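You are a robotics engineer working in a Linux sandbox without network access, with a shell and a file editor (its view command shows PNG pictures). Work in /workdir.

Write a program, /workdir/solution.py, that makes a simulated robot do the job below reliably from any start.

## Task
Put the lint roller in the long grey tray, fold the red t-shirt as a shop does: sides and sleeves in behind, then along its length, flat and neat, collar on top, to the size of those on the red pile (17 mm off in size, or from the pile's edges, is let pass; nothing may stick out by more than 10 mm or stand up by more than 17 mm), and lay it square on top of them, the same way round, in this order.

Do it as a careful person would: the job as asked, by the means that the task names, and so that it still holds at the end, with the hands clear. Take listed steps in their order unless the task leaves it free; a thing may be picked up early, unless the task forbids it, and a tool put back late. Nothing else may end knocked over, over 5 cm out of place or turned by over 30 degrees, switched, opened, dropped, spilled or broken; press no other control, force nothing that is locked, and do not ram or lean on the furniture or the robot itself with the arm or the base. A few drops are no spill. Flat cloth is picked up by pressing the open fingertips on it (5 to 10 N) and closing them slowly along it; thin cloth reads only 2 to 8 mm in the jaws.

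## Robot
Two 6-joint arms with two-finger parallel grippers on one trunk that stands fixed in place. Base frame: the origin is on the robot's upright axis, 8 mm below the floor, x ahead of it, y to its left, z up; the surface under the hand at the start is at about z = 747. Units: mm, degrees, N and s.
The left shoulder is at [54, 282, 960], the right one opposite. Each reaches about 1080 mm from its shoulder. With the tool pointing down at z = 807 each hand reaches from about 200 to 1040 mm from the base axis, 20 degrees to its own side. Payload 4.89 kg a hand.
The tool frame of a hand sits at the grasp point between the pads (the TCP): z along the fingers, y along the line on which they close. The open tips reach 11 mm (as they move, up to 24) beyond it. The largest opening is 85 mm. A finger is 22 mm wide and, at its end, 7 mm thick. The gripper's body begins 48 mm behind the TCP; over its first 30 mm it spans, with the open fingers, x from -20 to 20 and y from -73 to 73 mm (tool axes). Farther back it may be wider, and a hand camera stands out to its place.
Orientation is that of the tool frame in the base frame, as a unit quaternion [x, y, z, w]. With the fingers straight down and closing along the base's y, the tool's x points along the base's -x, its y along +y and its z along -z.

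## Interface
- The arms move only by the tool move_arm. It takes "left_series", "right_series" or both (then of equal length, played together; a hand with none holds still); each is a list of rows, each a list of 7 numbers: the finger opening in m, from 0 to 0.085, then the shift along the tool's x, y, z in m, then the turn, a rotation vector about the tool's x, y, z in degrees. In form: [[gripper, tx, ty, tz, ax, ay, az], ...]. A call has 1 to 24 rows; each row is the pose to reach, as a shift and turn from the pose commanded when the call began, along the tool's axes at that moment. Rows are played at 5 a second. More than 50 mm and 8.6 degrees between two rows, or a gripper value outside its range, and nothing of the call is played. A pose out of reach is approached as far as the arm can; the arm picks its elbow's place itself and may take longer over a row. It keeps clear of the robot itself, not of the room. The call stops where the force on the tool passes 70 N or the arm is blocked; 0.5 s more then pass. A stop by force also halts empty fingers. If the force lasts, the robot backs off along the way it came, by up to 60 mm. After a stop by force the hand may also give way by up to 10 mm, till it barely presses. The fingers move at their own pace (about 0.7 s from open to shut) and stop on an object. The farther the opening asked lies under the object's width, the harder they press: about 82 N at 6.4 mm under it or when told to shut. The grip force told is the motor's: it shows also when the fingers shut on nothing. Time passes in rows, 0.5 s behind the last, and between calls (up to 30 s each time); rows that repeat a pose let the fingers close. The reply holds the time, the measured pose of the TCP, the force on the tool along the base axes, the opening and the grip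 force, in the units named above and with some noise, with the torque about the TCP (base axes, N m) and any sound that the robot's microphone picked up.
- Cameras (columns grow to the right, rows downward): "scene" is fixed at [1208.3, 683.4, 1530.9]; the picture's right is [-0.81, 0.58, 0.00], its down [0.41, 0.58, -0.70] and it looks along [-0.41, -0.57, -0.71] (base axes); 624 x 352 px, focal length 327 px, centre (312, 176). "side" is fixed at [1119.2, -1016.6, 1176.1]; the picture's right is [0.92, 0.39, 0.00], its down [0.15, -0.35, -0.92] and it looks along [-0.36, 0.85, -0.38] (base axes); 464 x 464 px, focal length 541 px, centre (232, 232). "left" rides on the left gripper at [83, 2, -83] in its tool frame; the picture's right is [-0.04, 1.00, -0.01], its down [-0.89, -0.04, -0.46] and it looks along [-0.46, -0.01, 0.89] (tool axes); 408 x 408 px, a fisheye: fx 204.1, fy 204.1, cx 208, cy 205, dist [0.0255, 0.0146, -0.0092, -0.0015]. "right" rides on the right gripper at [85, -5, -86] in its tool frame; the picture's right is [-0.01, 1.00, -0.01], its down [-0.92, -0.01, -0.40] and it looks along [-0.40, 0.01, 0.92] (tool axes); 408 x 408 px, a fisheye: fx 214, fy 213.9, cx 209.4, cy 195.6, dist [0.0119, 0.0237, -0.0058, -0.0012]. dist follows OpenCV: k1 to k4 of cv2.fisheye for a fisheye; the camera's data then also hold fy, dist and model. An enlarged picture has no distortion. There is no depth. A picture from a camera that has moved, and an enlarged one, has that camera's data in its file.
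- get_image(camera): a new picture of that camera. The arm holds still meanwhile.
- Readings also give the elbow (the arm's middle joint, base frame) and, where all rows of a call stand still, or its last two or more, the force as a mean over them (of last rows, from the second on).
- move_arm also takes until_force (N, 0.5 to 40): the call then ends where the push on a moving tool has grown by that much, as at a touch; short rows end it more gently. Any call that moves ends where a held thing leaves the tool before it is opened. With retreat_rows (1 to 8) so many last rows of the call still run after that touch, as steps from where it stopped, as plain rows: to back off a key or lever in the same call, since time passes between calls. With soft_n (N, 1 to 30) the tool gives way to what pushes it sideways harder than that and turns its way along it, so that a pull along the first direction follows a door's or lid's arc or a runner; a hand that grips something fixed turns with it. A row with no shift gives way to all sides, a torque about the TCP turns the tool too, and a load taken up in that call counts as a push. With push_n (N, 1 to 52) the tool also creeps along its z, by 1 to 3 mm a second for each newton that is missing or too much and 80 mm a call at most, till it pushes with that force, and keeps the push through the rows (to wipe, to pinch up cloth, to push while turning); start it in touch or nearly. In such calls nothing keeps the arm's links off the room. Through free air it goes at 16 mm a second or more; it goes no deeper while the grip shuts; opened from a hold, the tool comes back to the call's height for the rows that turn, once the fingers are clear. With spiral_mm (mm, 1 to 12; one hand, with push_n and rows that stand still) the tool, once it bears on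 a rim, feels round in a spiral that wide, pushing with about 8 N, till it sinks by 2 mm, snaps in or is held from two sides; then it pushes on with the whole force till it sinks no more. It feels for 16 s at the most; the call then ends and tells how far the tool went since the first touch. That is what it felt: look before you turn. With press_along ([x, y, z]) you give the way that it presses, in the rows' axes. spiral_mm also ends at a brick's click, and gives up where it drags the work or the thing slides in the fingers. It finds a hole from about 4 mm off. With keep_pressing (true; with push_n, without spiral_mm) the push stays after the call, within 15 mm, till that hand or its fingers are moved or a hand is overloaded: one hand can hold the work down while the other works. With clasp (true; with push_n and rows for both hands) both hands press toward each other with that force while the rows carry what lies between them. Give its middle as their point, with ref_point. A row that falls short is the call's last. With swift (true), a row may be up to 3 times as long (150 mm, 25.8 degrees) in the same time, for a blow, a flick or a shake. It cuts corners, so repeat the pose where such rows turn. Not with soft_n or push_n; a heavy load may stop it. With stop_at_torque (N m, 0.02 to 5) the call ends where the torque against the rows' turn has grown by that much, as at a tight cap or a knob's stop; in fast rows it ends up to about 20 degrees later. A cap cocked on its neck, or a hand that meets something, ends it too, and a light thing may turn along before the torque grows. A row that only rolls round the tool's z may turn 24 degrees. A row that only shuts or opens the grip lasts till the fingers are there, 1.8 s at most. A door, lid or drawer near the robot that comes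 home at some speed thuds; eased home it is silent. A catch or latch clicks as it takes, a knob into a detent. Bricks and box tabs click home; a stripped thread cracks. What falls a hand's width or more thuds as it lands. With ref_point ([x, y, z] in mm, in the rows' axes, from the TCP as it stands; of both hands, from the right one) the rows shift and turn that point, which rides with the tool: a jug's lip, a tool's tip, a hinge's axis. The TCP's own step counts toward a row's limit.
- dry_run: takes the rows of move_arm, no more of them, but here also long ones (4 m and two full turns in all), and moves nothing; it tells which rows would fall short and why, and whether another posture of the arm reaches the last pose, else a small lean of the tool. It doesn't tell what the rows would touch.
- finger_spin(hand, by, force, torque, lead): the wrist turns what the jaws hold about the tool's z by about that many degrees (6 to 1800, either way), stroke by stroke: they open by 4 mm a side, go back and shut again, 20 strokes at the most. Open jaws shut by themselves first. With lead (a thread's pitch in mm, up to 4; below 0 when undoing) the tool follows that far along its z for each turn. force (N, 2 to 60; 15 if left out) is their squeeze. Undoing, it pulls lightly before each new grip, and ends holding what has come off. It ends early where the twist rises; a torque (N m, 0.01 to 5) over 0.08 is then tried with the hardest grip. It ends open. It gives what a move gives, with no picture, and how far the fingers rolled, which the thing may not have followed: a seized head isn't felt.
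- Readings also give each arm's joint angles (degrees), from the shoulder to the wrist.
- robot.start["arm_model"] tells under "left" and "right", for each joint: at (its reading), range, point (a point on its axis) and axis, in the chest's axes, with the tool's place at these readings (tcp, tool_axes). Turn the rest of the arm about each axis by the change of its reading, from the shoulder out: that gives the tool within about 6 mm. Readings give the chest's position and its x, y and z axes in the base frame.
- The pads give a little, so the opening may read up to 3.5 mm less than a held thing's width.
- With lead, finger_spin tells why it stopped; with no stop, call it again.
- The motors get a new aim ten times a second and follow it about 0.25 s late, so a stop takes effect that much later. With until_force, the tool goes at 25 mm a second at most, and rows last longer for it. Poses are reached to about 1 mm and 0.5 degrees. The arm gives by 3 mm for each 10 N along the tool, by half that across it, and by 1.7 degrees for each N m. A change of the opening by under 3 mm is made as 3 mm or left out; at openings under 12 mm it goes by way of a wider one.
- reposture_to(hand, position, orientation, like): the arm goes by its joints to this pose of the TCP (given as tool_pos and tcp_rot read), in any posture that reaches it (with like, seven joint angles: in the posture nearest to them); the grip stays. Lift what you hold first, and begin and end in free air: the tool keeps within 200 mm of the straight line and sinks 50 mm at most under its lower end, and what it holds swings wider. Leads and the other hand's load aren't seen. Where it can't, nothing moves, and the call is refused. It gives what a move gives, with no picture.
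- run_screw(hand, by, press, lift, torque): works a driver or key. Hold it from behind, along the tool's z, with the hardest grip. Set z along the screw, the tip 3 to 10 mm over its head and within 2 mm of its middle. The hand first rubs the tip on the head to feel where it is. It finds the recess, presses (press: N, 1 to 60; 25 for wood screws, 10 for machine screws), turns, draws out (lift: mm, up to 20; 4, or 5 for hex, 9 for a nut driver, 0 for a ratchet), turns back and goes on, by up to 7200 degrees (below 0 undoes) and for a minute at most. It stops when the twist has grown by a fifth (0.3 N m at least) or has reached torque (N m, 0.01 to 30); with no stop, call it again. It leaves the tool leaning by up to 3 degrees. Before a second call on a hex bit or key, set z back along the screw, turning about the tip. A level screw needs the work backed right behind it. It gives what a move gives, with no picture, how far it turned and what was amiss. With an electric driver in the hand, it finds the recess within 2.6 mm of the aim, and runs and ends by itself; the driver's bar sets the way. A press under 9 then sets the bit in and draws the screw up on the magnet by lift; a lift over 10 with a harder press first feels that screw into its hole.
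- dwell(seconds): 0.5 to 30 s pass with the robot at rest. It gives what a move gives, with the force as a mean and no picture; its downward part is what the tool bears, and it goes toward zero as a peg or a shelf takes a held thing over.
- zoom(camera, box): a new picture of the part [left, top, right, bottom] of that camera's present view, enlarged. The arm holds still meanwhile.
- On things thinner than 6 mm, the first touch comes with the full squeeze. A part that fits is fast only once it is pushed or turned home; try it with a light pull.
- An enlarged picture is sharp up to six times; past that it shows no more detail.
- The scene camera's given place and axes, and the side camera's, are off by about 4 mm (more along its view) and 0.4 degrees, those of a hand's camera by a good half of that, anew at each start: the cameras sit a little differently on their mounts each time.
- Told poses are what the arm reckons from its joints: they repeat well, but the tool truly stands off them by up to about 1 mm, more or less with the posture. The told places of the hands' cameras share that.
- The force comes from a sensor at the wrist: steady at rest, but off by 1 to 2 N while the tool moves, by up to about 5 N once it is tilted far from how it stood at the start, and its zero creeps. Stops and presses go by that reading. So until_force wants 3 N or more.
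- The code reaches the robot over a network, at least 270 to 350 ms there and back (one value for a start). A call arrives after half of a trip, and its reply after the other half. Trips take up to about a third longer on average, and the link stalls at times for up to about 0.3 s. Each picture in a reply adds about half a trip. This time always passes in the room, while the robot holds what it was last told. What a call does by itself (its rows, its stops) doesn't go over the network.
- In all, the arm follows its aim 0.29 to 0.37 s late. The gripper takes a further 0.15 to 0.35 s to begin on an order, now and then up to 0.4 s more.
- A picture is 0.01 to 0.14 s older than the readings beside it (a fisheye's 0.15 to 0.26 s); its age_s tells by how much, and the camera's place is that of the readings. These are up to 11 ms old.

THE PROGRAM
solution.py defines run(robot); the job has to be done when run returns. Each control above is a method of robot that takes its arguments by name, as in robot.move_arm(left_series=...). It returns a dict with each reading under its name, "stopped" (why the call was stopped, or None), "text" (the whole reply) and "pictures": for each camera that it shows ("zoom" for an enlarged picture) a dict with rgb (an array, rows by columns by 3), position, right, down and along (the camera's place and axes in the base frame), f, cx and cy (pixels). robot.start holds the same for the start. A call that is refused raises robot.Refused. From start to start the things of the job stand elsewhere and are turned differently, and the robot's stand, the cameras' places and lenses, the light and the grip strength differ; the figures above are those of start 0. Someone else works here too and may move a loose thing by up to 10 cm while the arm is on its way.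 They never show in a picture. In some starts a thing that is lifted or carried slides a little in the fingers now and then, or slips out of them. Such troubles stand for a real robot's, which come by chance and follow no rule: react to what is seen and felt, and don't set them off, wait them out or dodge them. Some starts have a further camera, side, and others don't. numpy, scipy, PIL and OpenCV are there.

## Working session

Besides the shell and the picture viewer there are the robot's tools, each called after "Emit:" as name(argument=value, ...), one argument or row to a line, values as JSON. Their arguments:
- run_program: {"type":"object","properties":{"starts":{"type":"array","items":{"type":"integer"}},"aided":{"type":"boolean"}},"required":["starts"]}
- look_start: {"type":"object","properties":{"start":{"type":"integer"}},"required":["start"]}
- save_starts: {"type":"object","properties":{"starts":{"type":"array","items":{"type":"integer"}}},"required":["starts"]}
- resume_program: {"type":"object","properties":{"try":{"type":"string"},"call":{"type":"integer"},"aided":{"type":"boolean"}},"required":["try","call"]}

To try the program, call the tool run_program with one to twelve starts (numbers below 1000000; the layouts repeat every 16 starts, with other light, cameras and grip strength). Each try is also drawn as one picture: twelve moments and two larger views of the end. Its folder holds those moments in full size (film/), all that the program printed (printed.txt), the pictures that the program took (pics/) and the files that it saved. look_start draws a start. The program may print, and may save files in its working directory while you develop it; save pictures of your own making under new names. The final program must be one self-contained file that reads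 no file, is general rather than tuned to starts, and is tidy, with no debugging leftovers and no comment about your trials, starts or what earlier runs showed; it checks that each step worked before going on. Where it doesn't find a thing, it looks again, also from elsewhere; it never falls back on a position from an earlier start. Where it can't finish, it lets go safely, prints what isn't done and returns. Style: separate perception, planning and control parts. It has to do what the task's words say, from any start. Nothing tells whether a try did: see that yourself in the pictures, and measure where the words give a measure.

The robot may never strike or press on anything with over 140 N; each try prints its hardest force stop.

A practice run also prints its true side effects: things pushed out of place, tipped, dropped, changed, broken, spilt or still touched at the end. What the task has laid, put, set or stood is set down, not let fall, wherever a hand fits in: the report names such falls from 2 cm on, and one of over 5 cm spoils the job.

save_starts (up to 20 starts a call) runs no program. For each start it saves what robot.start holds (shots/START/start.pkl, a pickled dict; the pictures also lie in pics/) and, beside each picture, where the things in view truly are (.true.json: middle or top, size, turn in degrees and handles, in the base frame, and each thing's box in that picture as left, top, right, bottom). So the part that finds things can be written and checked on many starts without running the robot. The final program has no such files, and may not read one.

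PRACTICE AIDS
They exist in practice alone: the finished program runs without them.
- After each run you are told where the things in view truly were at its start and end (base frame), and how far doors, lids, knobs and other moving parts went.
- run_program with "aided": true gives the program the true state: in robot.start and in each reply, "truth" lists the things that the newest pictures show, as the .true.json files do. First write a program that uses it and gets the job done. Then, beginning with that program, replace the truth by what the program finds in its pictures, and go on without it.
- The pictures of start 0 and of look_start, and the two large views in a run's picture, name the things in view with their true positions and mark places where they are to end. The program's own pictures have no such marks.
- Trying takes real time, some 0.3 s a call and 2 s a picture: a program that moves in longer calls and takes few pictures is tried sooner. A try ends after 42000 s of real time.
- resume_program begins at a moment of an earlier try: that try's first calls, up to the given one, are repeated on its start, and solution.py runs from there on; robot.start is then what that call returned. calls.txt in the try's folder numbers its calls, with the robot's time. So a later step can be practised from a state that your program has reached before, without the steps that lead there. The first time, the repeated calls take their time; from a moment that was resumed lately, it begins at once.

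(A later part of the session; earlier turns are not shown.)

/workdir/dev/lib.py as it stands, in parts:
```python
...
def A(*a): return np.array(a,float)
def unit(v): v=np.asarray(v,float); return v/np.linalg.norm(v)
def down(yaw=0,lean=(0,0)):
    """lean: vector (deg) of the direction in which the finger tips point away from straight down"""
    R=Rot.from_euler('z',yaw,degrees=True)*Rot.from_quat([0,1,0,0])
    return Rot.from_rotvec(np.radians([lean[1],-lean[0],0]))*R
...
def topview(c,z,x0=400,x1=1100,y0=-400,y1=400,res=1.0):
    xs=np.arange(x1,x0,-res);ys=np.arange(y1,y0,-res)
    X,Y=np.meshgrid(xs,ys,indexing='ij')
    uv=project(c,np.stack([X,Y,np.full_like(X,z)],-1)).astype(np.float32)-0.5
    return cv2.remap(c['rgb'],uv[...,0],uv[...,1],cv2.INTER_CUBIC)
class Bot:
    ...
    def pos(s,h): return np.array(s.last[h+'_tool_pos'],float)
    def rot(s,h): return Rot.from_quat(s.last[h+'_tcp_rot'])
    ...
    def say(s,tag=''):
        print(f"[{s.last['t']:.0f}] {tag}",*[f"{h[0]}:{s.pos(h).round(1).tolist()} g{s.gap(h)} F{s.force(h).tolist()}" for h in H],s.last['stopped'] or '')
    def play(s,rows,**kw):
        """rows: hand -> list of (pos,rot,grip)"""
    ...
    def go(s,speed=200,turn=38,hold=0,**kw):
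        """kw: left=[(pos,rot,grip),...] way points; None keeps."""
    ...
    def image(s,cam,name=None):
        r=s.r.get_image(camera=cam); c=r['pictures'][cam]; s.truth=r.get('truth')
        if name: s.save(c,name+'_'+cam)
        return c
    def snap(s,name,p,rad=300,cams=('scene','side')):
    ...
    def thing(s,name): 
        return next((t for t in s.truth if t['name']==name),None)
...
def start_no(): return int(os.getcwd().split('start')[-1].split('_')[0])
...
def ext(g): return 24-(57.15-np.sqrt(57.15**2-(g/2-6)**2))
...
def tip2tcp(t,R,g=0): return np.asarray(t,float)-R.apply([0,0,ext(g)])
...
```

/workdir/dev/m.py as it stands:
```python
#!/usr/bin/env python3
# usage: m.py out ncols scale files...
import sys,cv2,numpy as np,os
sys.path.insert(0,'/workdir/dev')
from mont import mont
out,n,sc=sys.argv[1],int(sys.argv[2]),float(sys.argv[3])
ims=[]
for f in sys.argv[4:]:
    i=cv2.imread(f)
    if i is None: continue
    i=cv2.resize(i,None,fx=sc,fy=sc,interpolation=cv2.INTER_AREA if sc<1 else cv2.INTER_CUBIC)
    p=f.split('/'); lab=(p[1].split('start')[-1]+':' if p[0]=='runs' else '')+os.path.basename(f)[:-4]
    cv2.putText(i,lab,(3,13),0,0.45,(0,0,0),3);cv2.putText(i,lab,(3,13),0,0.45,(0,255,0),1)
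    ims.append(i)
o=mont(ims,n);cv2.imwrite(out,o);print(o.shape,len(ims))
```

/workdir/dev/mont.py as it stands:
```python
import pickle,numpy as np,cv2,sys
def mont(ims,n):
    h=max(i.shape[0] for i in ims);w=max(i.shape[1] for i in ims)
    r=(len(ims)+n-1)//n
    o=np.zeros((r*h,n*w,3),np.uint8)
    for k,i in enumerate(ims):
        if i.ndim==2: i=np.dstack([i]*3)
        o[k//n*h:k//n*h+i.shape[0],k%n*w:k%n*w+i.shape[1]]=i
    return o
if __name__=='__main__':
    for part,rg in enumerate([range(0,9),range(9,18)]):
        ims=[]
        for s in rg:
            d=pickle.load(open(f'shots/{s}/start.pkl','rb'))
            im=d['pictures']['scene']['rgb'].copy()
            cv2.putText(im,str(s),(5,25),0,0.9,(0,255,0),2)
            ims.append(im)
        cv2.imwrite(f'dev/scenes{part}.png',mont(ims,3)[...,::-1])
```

Emit:
run_program(
  starts=[2,18,34,50],
  aided=true,
)

```text
start 2: the program ran to its end; ended at 31 s after 15 calls; force stops 0; side effects: none; picture: runs/004_start2/film.png
truly, at the start (base frame, mm): lint roller middle [849.0, 359.0, 757.0], turned 35.0 degrees; roller tray top [836.0, -448.0, 740.0], turned -103.0 degrees; red t-shirt middle [733.0, -27.0, 738.0], its own corners (two of the hem, then the upper outer ends) [[503.0, 142.0, 738.0], [500.0, -191.0, 738.0], [845.0, -281.0, 739.0], [850.0, 224.0, 739.0]], the middle of its top edge [936.0, -29.0, 737.0], 100% lying open; folded red t-shirt middle [559.0, -439.0, 788.0], turned -92.0 degrees; folded red t-shirt middle [561.0, -436.0, 767.0], turned -91.0 degrees; folded red t-shirt middle [567.0, -444.0, 746.0], turned -93.0 degrees; long grey tray middle [836.0, -448.0, 748.0], turned -103.0 degrees
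truly, at the end (base frame, mm): lint roller middle [849.0, 359.0, 757.0], turned 35.0 degrees; roller tray top [836.0, -448.0, 740.0], turned -103.0 degrees; red t-shirt middle [733.0, -21.0, 741.0], its own corners (two of the hem, then the upper outer ends) [[505.0, 51.0, 737.0], [498.0, -153.0, 738.0], [842.0, -249.0, 739.0], [824.0, -8.0, 737.0]], the middle of its top edge [935.0, 1.0, 737.0], 81% lying open; child shirts carton middle [1077.0, 336.0, 837.0], turned -93.0 degrees
lean 26
[3] above l:[906.9, 65.9, 839.4] g40.0 F[-0.9, 0.0, -1.2] r:[527.8, 69.3, 841.1] g40.4 F[-0.7, -1.0, 0.3] 
[7] touch l:[907.0, 65.6, 762.9] g40.4 F[-0.4, -1.1, 1.3] r:[527.0, 69.3, 780.7] g40.4 F[-0.1, -0.7, 0.3] stopped in row 6 (left hand): the force on the tool changed by as much as was asked; the commanded pose now lies on the row's line, as far along as the tool got
[9] touch l:[906.9, 65.6, 763.2] g40.4 F[-0.6, -1.1, 0.6] r:[526.7, 69.3, 761.0] g40.4 F[0.4, -0.4, 1.9] stopped in row 8 (right hand): the force on the tool changed by as much as was asked; the commanded pose now lies on the row's line, as far along as the tool got
[19] pinched l:[906.8, 65.0, 764.3] g4.4 F[-1.1, 0.3, 3.0] r:[527.7, 69.4, 762.2] g4.8 F[0.5, 0.5, 4.3] 
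[22] path l:[905.8, -42.7, 932.7] g4.4 F[-1.6, -0.1, -1.5] r:[525.8, -40.6, 935.3] g4.4 F[0.7, -0.5, -0.6] 
[25] path l:[907.9, 81.1, 770.0] g4.4 F[-1.4, -0.8, -0.8] r:[527.4, 84.2, 771.5] g4.4 F[0.0, -0.9, 0.7] 
{'name': 'red t-shirt', 'centre': [733.0, -21.0, 741.0], 'corners': [[924.0, 95.0, 746.0], [507.0, 103.0, 748.0], [498.0, -153.0, 738.0], [842.0, -249.0, 739.0]], 'top_z': 759.0, 'own_corners': [[505.0, 51.0, 737.0], [498.0, -153.0, 738.0], [842.0, -249.0, 739.0], [824.0, -8.0, 737.0]], 'lies_open': 0.81, 'neck': [935.0, 1.0, 737.0]} 263.1390459537506

start 18: the program ran to its end; ended at 33 s after 15 calls; force stops 0; side effects: none; picture: runs/004_start18/film.png
truly, at the start (base frame, mm): lint roller middle [849.0, 359.0, 757.0], turned 35.0 degrees; roller tray top [836.0, -448.0, 740.0], turned -103.0 degrees; red t-shirt middle [733.0, -27.0, 738.0], its own corners (two of the hem, then the upper outer ends) [[503.0, 142.0, 738.0], [500.0, -191.0, 738.0], [845.0, -281.0, 739.0], [850.0, 224.0, 739.0]], the middle of its top edge [936.0, -29.0, 737.0], 100% lying open; folded red t-shirt middle [559.0, -439.0, 788.0], turned -92.0 degrees; folded red t-shirt middle [561.0, -436.0, 767.0], turned -91.0 degrees; folded red t-shirt middle [567.0, -444.0, 746.0], turned -93.0 degrees; long grey tray middle [836.0, -448.0, 748.0], turned -103.0 degrees
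truly, at the end (base frame, mm): lint roller middle [849.0, 359.0, 757.0], turned 35.0 degrees; roller tray top [836.0, -448.0, 740.0], turned -103.0 degrees; red t-shirt middle [732.0, -43.0, 741.0], its own corners (two of the hem, then the upper outer ends) [[504.0, -91.0, 744.0], [502.0, 70.0, 737.0], [813.0, 147.0, 737.0], [847.0, -1.0, 745.0]], the middle of its top edge [932.0, -66.0, 737.0], 74% lying open; folded red t-shirt middle [559.0, -439.0, 788.0], turned -92.0 degrees; folded red t-shirt middle [561.0, -436.0, 767.0], turned -91.0 degrees; folded red t-shirt middle [567.0, -444.0, 746.0], turned -93.0 degrees; long grey tray middle [836.0, -448.0, 748.0], turned -103.0 degrees
lean 38
[3] above l:[902.0, 65.3, 836.7] g40.0 F[-1.5, -1.1, 1.1] r:[526.8, 69.8, 841.7] g40.4 F[0.2, -0.1, 0.4] 
[7] touch l:[903.3, 66.0, 762.3] g40.4 F[-1.3, -1.6, 3.3] r:[527.6, 69.2, 779.8] g40.4 F[0.3, 0.0, 0.5] stopped in row 6 (left hand): the force on the tool changed by as much as was asked; the commanded pose now lies on the row's line, as far along as the tool got
[9] touch l:[903.3, 66.0, 762.5] g40.4 F[-1.2, -1.4, 2.8] r:[527.7, 69.1, 760.9] g40.4 F[-0.1, -0.2, 2.0] stopped in row 8 (right hand): the force on the tool changed by as much as was asked; the commanded pose now lies on the row's line, as far along as the tool got
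[15] pinched l:[904.0, 65.6, 763.6] g4.0 F[-1.6, -1.0, 6.2] r:[528.3, 69.2, 762.4] g3.2 F[0.5, 0.8, 6.6] 
[20] path l:[904.7, 174.3, 1114.0] g4.0 F[-2.1, -1.7, 0.8] r:[527.7, 180.6, 1117.9] g3.2 F[0.5, -0.3, -0.1] 
[26] path l:[901.1, -141.8, 766.2] g4.0 F[-1.8, -1.2, 2.7] r:[526.4, -142.6, 774.0] g3.2 F[0.1, 0.2, 0.6] 
{'name': 'red t-shirt', 'centre': [732.0, -43.0, 741.0], 'corners': [[848.0, 135.0, 740.0], [501.0, 82.0, 741.0], [509.0, -166.0, 742.0], [933.0, -138.0, 740.0]], 'top_z': 763.0, 'own_corners': [[504.0, -91.0, 744.0], [502.0, 70.0, 737.0], [813.0, 147.0, 737.0], [847.0, -1.0, 745.0]], 'lies_open': 0.74, 'neck': [932.0, -66.0, 737.0]} 301.1806695461273

start 34: the program ran to its end; ended at 27 s after 15 calls; force stops 0; side effects: none; picture: runs/004_start34/film.png
truly, at the start (base frame, mm): lint roller middle [849.0, 359.0, 757.0], turned 35.0 degrees; roller tray top [836.0, -448.0, 740.0], turned -103.0 degrees; red t-shirt middle [733.0, -27.0, 738.0], its own corners (two of the hem, then the upper outer ends) [[503.0, 142.0, 738.0], [500.0, -191.0, 738.0], [845.0, -281.0, 739.0], [850.0, 224.0, 739.0]], the middle of its top edge [936.0, -29.0, 737.0], 100% lying open; folded red t-shirt middle [559.0, -439.0, 788.0], turned -92.0 degrees; folded red t-shirt middle [561.0, -436.0, 767.0], turned -91.0 degrees; folded red t-shirt middle [567.0, -444.0, 746.0], turned -93.0 degrees; long grey tray middle [836.0, -448.0, 748.0], turned -103.0 degrees
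truly, at the end (base frame, mm): lint roller middle [849.0, 359.0, 757.0], turned 35.0 degrees; roller tray top [836.0, -448.0, 740.0], turned -103.0 degrees; red t-shirt middle [748.0, -32.0, 741.0], its own corners (two of the hem, then the upper outer ends) [[964.0, 120.0, 757.0], [959.0, -177.0, 758.0], [679.0, -231.0, 737.0], [682.0, 167.0, 737.0]], the middle of its top edge [544.0, -31.0, 738.0], 96% lying open; child shirts carton middle [1077.0, 336.0, 837.0], turned -93.0 degrees; long grey tray middle [836.0, -448.0, 748.0], turned -103.0 degrees; folded red t-shirt middle [559.0, -439.0, 788.0], turned -92.0 degrees; folded red t-shirt middle [561.0, -436.0, 767.0], turned -91.0 degrees; folded red t-shirt middle [567.0, -444.0, 746.0], turned -93.0 degrees
[7] touch l:[517.5, 114.7, 760.3] g40.3 F[-0.6, 0.6, 2.2] r:[515.0, -165.0, 780.2] g40.0 F[0.2, 0.3, 0.5] stopped in row 8 (left hand): the force on the tool changed by as much as was asked; the commanded pose now lies on the row's line, as far along as the tool got
[10] touch l:[517.4, 114.8, 760.6] g40.3 F[-0.4, 0.4, 0.7] r:[515.6, -164.6, 760.3] g40.0 F[-0.7, 0.0, 2.0] stopped in row 8 (right hand): the force on the tool changed by as much as was asked; the commanded pose now lies on the row's line, as far along as the tool got
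[11] pinched l:[517.8, 114.8, 761.9] g3.5 F[1.0, 0.1, 4.0] r:[515.2, -164.2, 762.1] g2.9 F[0.8, 0.1, 5.1] 
[15] path l:[512.5, 115.6, 1210.1] g3.5 F[-0.1, 0.1, -0.1] r:[510.8, -163.9, 1209.7] g2.9 F[-0.3, 0.2, -0.6] 
[21] path l:[932.2, 109.2, 771.7] g3.5 F[-0.4, 0.3, 0.3] r:[930.6, -168.3, 772.1] g2.9 F[-0.3, -0.1, 0.1] 
{'name': 'red t-shirt', 'centre': [748.0, -32.0, 741.0], 'corners': [[977.0, 114.0, 740.0], [602.0, 121.0, 745.0], [653.0, -239.0, 749.0], [964.0, -182.0, 743.0]], 'top_z': 770.0, 'own_corners': [[964.0, 120.0, 757.0], [959.0, -177.0, 758.0], [679.0, -231.0, 737.0], [682.0, 167.0, 737.0]], 'lies_open': 0.96, 'neck': [544.0, -31.0, 738.0]} 213.03186321258545

start 50: the program ran to its end; ended at 24 s after 15 calls; force stops 0; side effects: none; picture: runs/004_start50/film.png
truly, at the start (base frame, mm): lint roller middle [849.0, 359.0, 757.0], turned 35.0 degrees; roller tray top [836.0, -448.0, 740.0], turned -103.0 degrees; red t-shirt middle [733.0, -27.0, 738.0], its own corners (two of the hem, then the upper outer ends) [[503.0, 142.0, 738.0], [500.0, -191.0, 738.0], [845.0, -281.0, 739.0], [850.0, 224.0, 739.0]], the middle of its top edge [936.0, -29.0, 737.0], 100% lying open; folded red t-shirt middle [559.0, -439.0, 788.0], turned -92.0 degrees; folded red t-shirt middle [561.0, -436.0, 767.0], turned -91.0 degrees; folded red t-shirt middle [567.0, -444.0, 746.0], turned -93.0 degrees
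truly, at the end (base frame, mm): lint roller middle [849.0, 359.0, 757.0], turned 35.0 degrees; roller tray top [836.0, -448.0, 740.0], turned -103.0 degrees; red t-shirt middle [732.0, -25.0, 740.0], its own corners (two of the hem, then the upper outer ends) [[508.0, 56.0, 737.0], [499.0, -165.0, 738.0], [844.0, -256.0, 739.0], [830.0, -19.0, 737.0]], the middle of its top edge [934.0, -5.0, 737.0], 83% lying open; child shirts carton middle [1077.0, 336.0, 837.0], turned -93.0 degrees
lean 26
[3] above l:[906.8, 65.6, 839.4] g40.4 F[-0.7, 0.4, -0.9] r:[527.0, 69.6, 842.2] g40.0 F[0.2, -0.2, -0.3] 
[7] touch l:[907.4, 66.2, 763.7] g30.4 F[-1.0, 0.6, 0.6] r:[527.1, 68.9, 779.1] g30.0 F[0.2, -0.1, -0.1] stopped in row 6 (left hand): the force on the tool changed by as much as was asked; the commanded pose now lies on the row's line, as far along as the tool got
[9] touch l:[907.2, 66.2, 764.0] g30.4 F[-0.1, 0.3, -0.4] r:[527.4, 69.3, 761.9] g30.0 F[-0.1, 0.3, 1.7] stopped in row 7 (right hand): the force on the tool changed by as much as was asked; the commanded pose now lies on the row's line, as far along as the tool got
[12] pinched l:[907.0, 66.0, 764.4] g2.9 F[-0.5, 0.7, 1.5] r:[527.5, 69.4, 762.2] g3.2 F[-0.4, -0.6, 4.9] 
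[14] path l:[906.2, -43.9, 933.0] g2.9 F[-0.2, 0.6, -1.1] r:[527.0, -41.3, 935.0] g3.2 F[0.5, 0.2, -1.0] 
[18] path l:[906.6, 93.4, 765.6] g2.3 F[-1.3, -2.4, 1.6] r:[526.3, 98.0, 767.6] g3.2 F[0.7, 2.1, -0.7] 
{'name': 'red t-shirt', 'centre': [732.0, -25.0, 740.0], 'corners': [[923.0, 89.0, 753.0], [507.0, 103.0, 742.0], [499.0, -165.0, 738.0], [844.0, -256.0, 739.0]], 'top_z': 762.0, 'own_corners': [[508.0, 56.0, 737.0], [499.0, -165.0, 738.0], [844.0, -256.0, 739.0], [830.0, -19.0, 737.0]], 'lies_open': 0.83, 'neck': [934.0, -5.0, 737.0]} 197.4266939163208
```

```bash
cd /workdir; ls -l --time-style=full-iso runs/004*/v01*.png | awk '{print $7,$9}'; dev/m.py dev/a.png 4 0.75 runs/004_start{2,50,18,34}/v0{1,2,5,6}*.png
```

```text
21:58:35.505522576 runs/004_start18/v01_up_scene.png
21:58:33.961522502 runs/004_start2/v01_up_scene.png
21:57:11.689518569 runs/004_start34/v01_up_scene.png
21:57:13.025518633 runs/004_start50/v01_up_scene.png
(1392, 1872, 3) 16
```

View /workdir/dev/a.png

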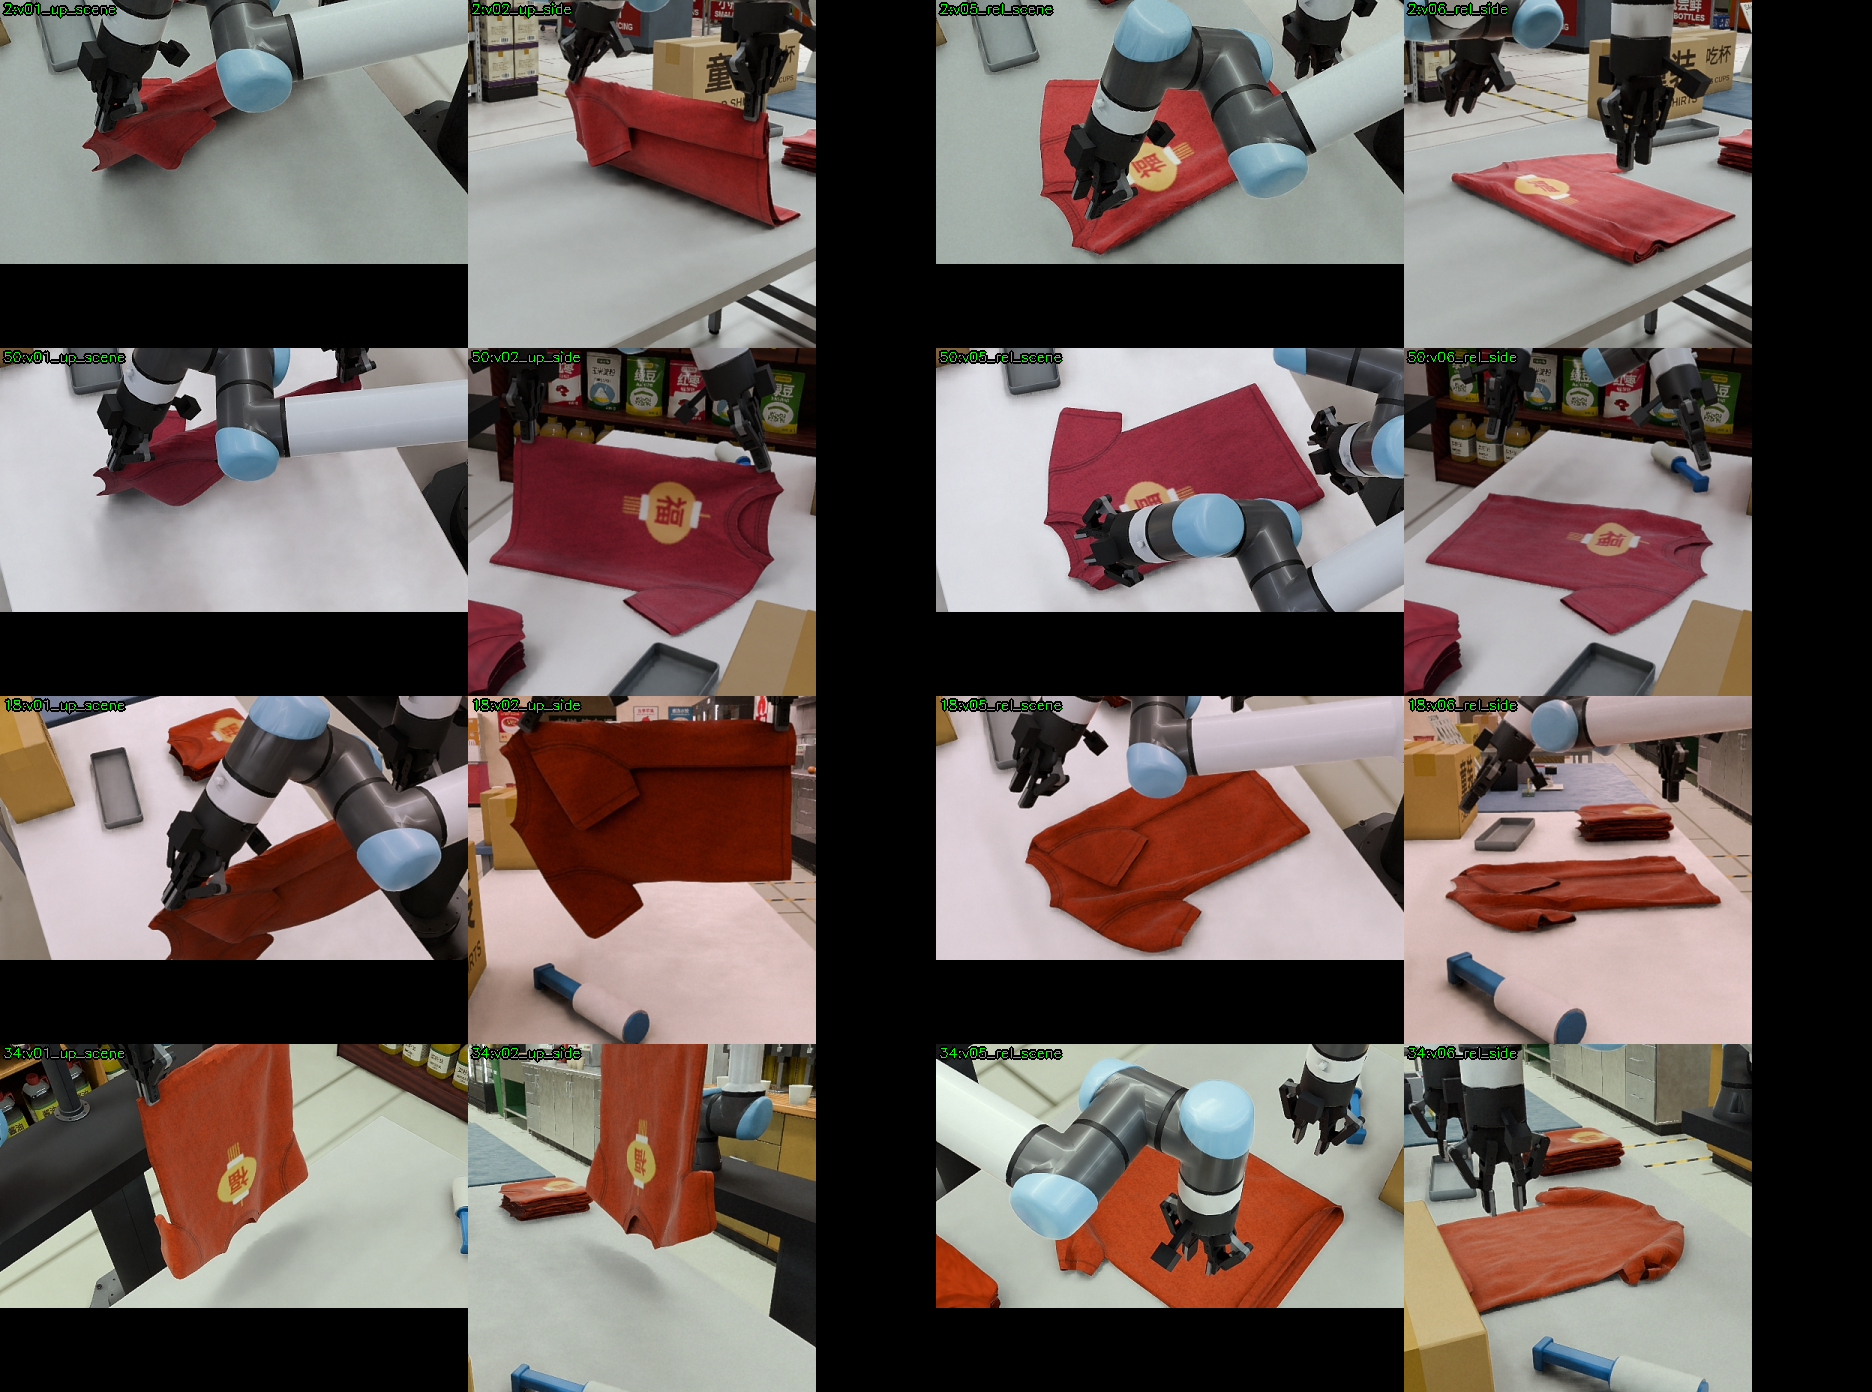

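```bash
cd /workdir
cat >> dev/lib.py <<'E'
def low(R,g):
    """how far the lowest finger corner lies under the TCP"""
    M=R.as_matrix()[2]
    return -M[2]*ext(g)+abs(M[0])*10+abs(M[1])*(g/2+6)
def qpinch(b,spec,zc,g=30,press=1.5):
    """spec: hand -> (tip point on cloth, R); zc = height of pressed cloth"""
    tc={}
    for h,(t,R) in spec.items():
        p=tip2tcp(t,R); p[2]=zc+low(R,g); tc[h]=p
    b.go(**{h:[(tc[h]+Z*40,R,g),(tc[h]+Z*12,R,g)] for h,(t,R) in spec.items()})
    b.play({h:[(tc[h]+Z*dz,R,q) for dz,q in ((5,g),(1,g),(-press+.2,g),(-press+.1,g),(-press,0),(-press+.1,0),(-press+.2,0),(-press+.3,0))] for h,(t,R) in spec.items()})
    b.say('pinched')
def look(b,h,p,name,zt,height=400):
    R=down(0); o='left' if h=='right' else 'right'
    b.go(**{h:[(b.pos(h)+Z*60,),(A(p[0]+60,p[1],zt+height-85),R,85)],o:[(b.pos(o)+Z*60,),(A(520,p[1]+(380 if o=='left' else -380),zt+250),R,85)]},speed=240)
    c=b.image(h,name)
    cv2.imwrite(f't{b.n:02d}_{name}.png',topview(c,zt+8,p[0]-280,p[0]+280,p[1]-180,p[1]+180,1.25)[...,::-1])
    return c
E
cat > solution.py <<'E'
import sys; sys.path.insert(0,'/workdir/dev')
from lib import *
def run(robot):
    b=Bot(robot); t0=time.time(); N=start_no()//16%12
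    b.say=lambda *a:None
    sh=b.thing('red t-shirt'); C=np.array(sh['own_corners']); zt=736
    v=unit(C[0]-C[1]); v[2]=0; u=A(v[1],-v[0],0); O=(C[0]+C[1])/2; O[2]=zt+2
    P=lambda a,c,z=0:O+u*a+v*c+Z*z
    def rep(tag):
        s=b.thing('red t-shirt'); f=lambda q:[int((A(*q)-O)@u),int((A(*q)-O)@v),int(q[2]-zt)]
        print(tag,'own',[f(q) for q in s['own_corners']],'neck',f(s['neck']),'top',s['top_z']-zt,'corn',[f(q)[:2] for q in s['corners']])
        return np.array([f(q) for q in s['own_corners']])
    far,near='left','right'; w=97
    Rf=down(0,u[:2]*26); Rn=down(0)
    qpinch(b,{far:(P(412,w),Rf),near:(P(25,w),Rn)},zt+3)
    def path(pts,off=(0,0),**kw):
        b.go(**{h:[(tip2tcp(P(a,c+o,z),Rot.from_rotvec(-u*np.radians(t))*R),Rot.from_rotvec(-u*np.radians(t))*R) for c,z,t in pts] for h,a,R,o in((far,412,Rf,off[0]),(near,25,Rn,off[1]))},**kw)
    c0=100
    path([(w-5,40,0),(w-20,150,0),(w+40,300,0),(c0+160,360,0)],speed=200)
    path([(c0+100,335,0),(c0,280,0),(c0-100,215,0),(c0-150,175,0)],speed=150)
    b.image('left','rev'); b.image('right','rev'); b.snap('rev',P(220,c0,60),280,('side',))
    K=rep('rev')
    cn=K[1][1]-69.5+w; cf=K[2][1]-155+w; print(cn,cf)
    cf=cn
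    td=[-100,-80,-60,-45][N%4]; T=[0,25,45][N//4]
    path([(td-20,156,0),(td+15,140,0)],off=(cf,cn),speed=100)
    b.image('right','td')
    path([(0,122,0),(40,92,T*.3),(70,52,T*.7),(84,10,T)],off=(cf,cn),speed=100)
    b.play({h:[(b.pos(h)+Z*z,b.rot(h),22) for z in (.1,.2,.3,.4,3,10,30)] for h in H})
    look(b,'left',P(220,cn),'z',zt); b.snap('rel',P(220,cn,10),250,('side',))
    print(td,T);rep('end'); print(time.time()-t0)
E
```

```text
(no output)
```

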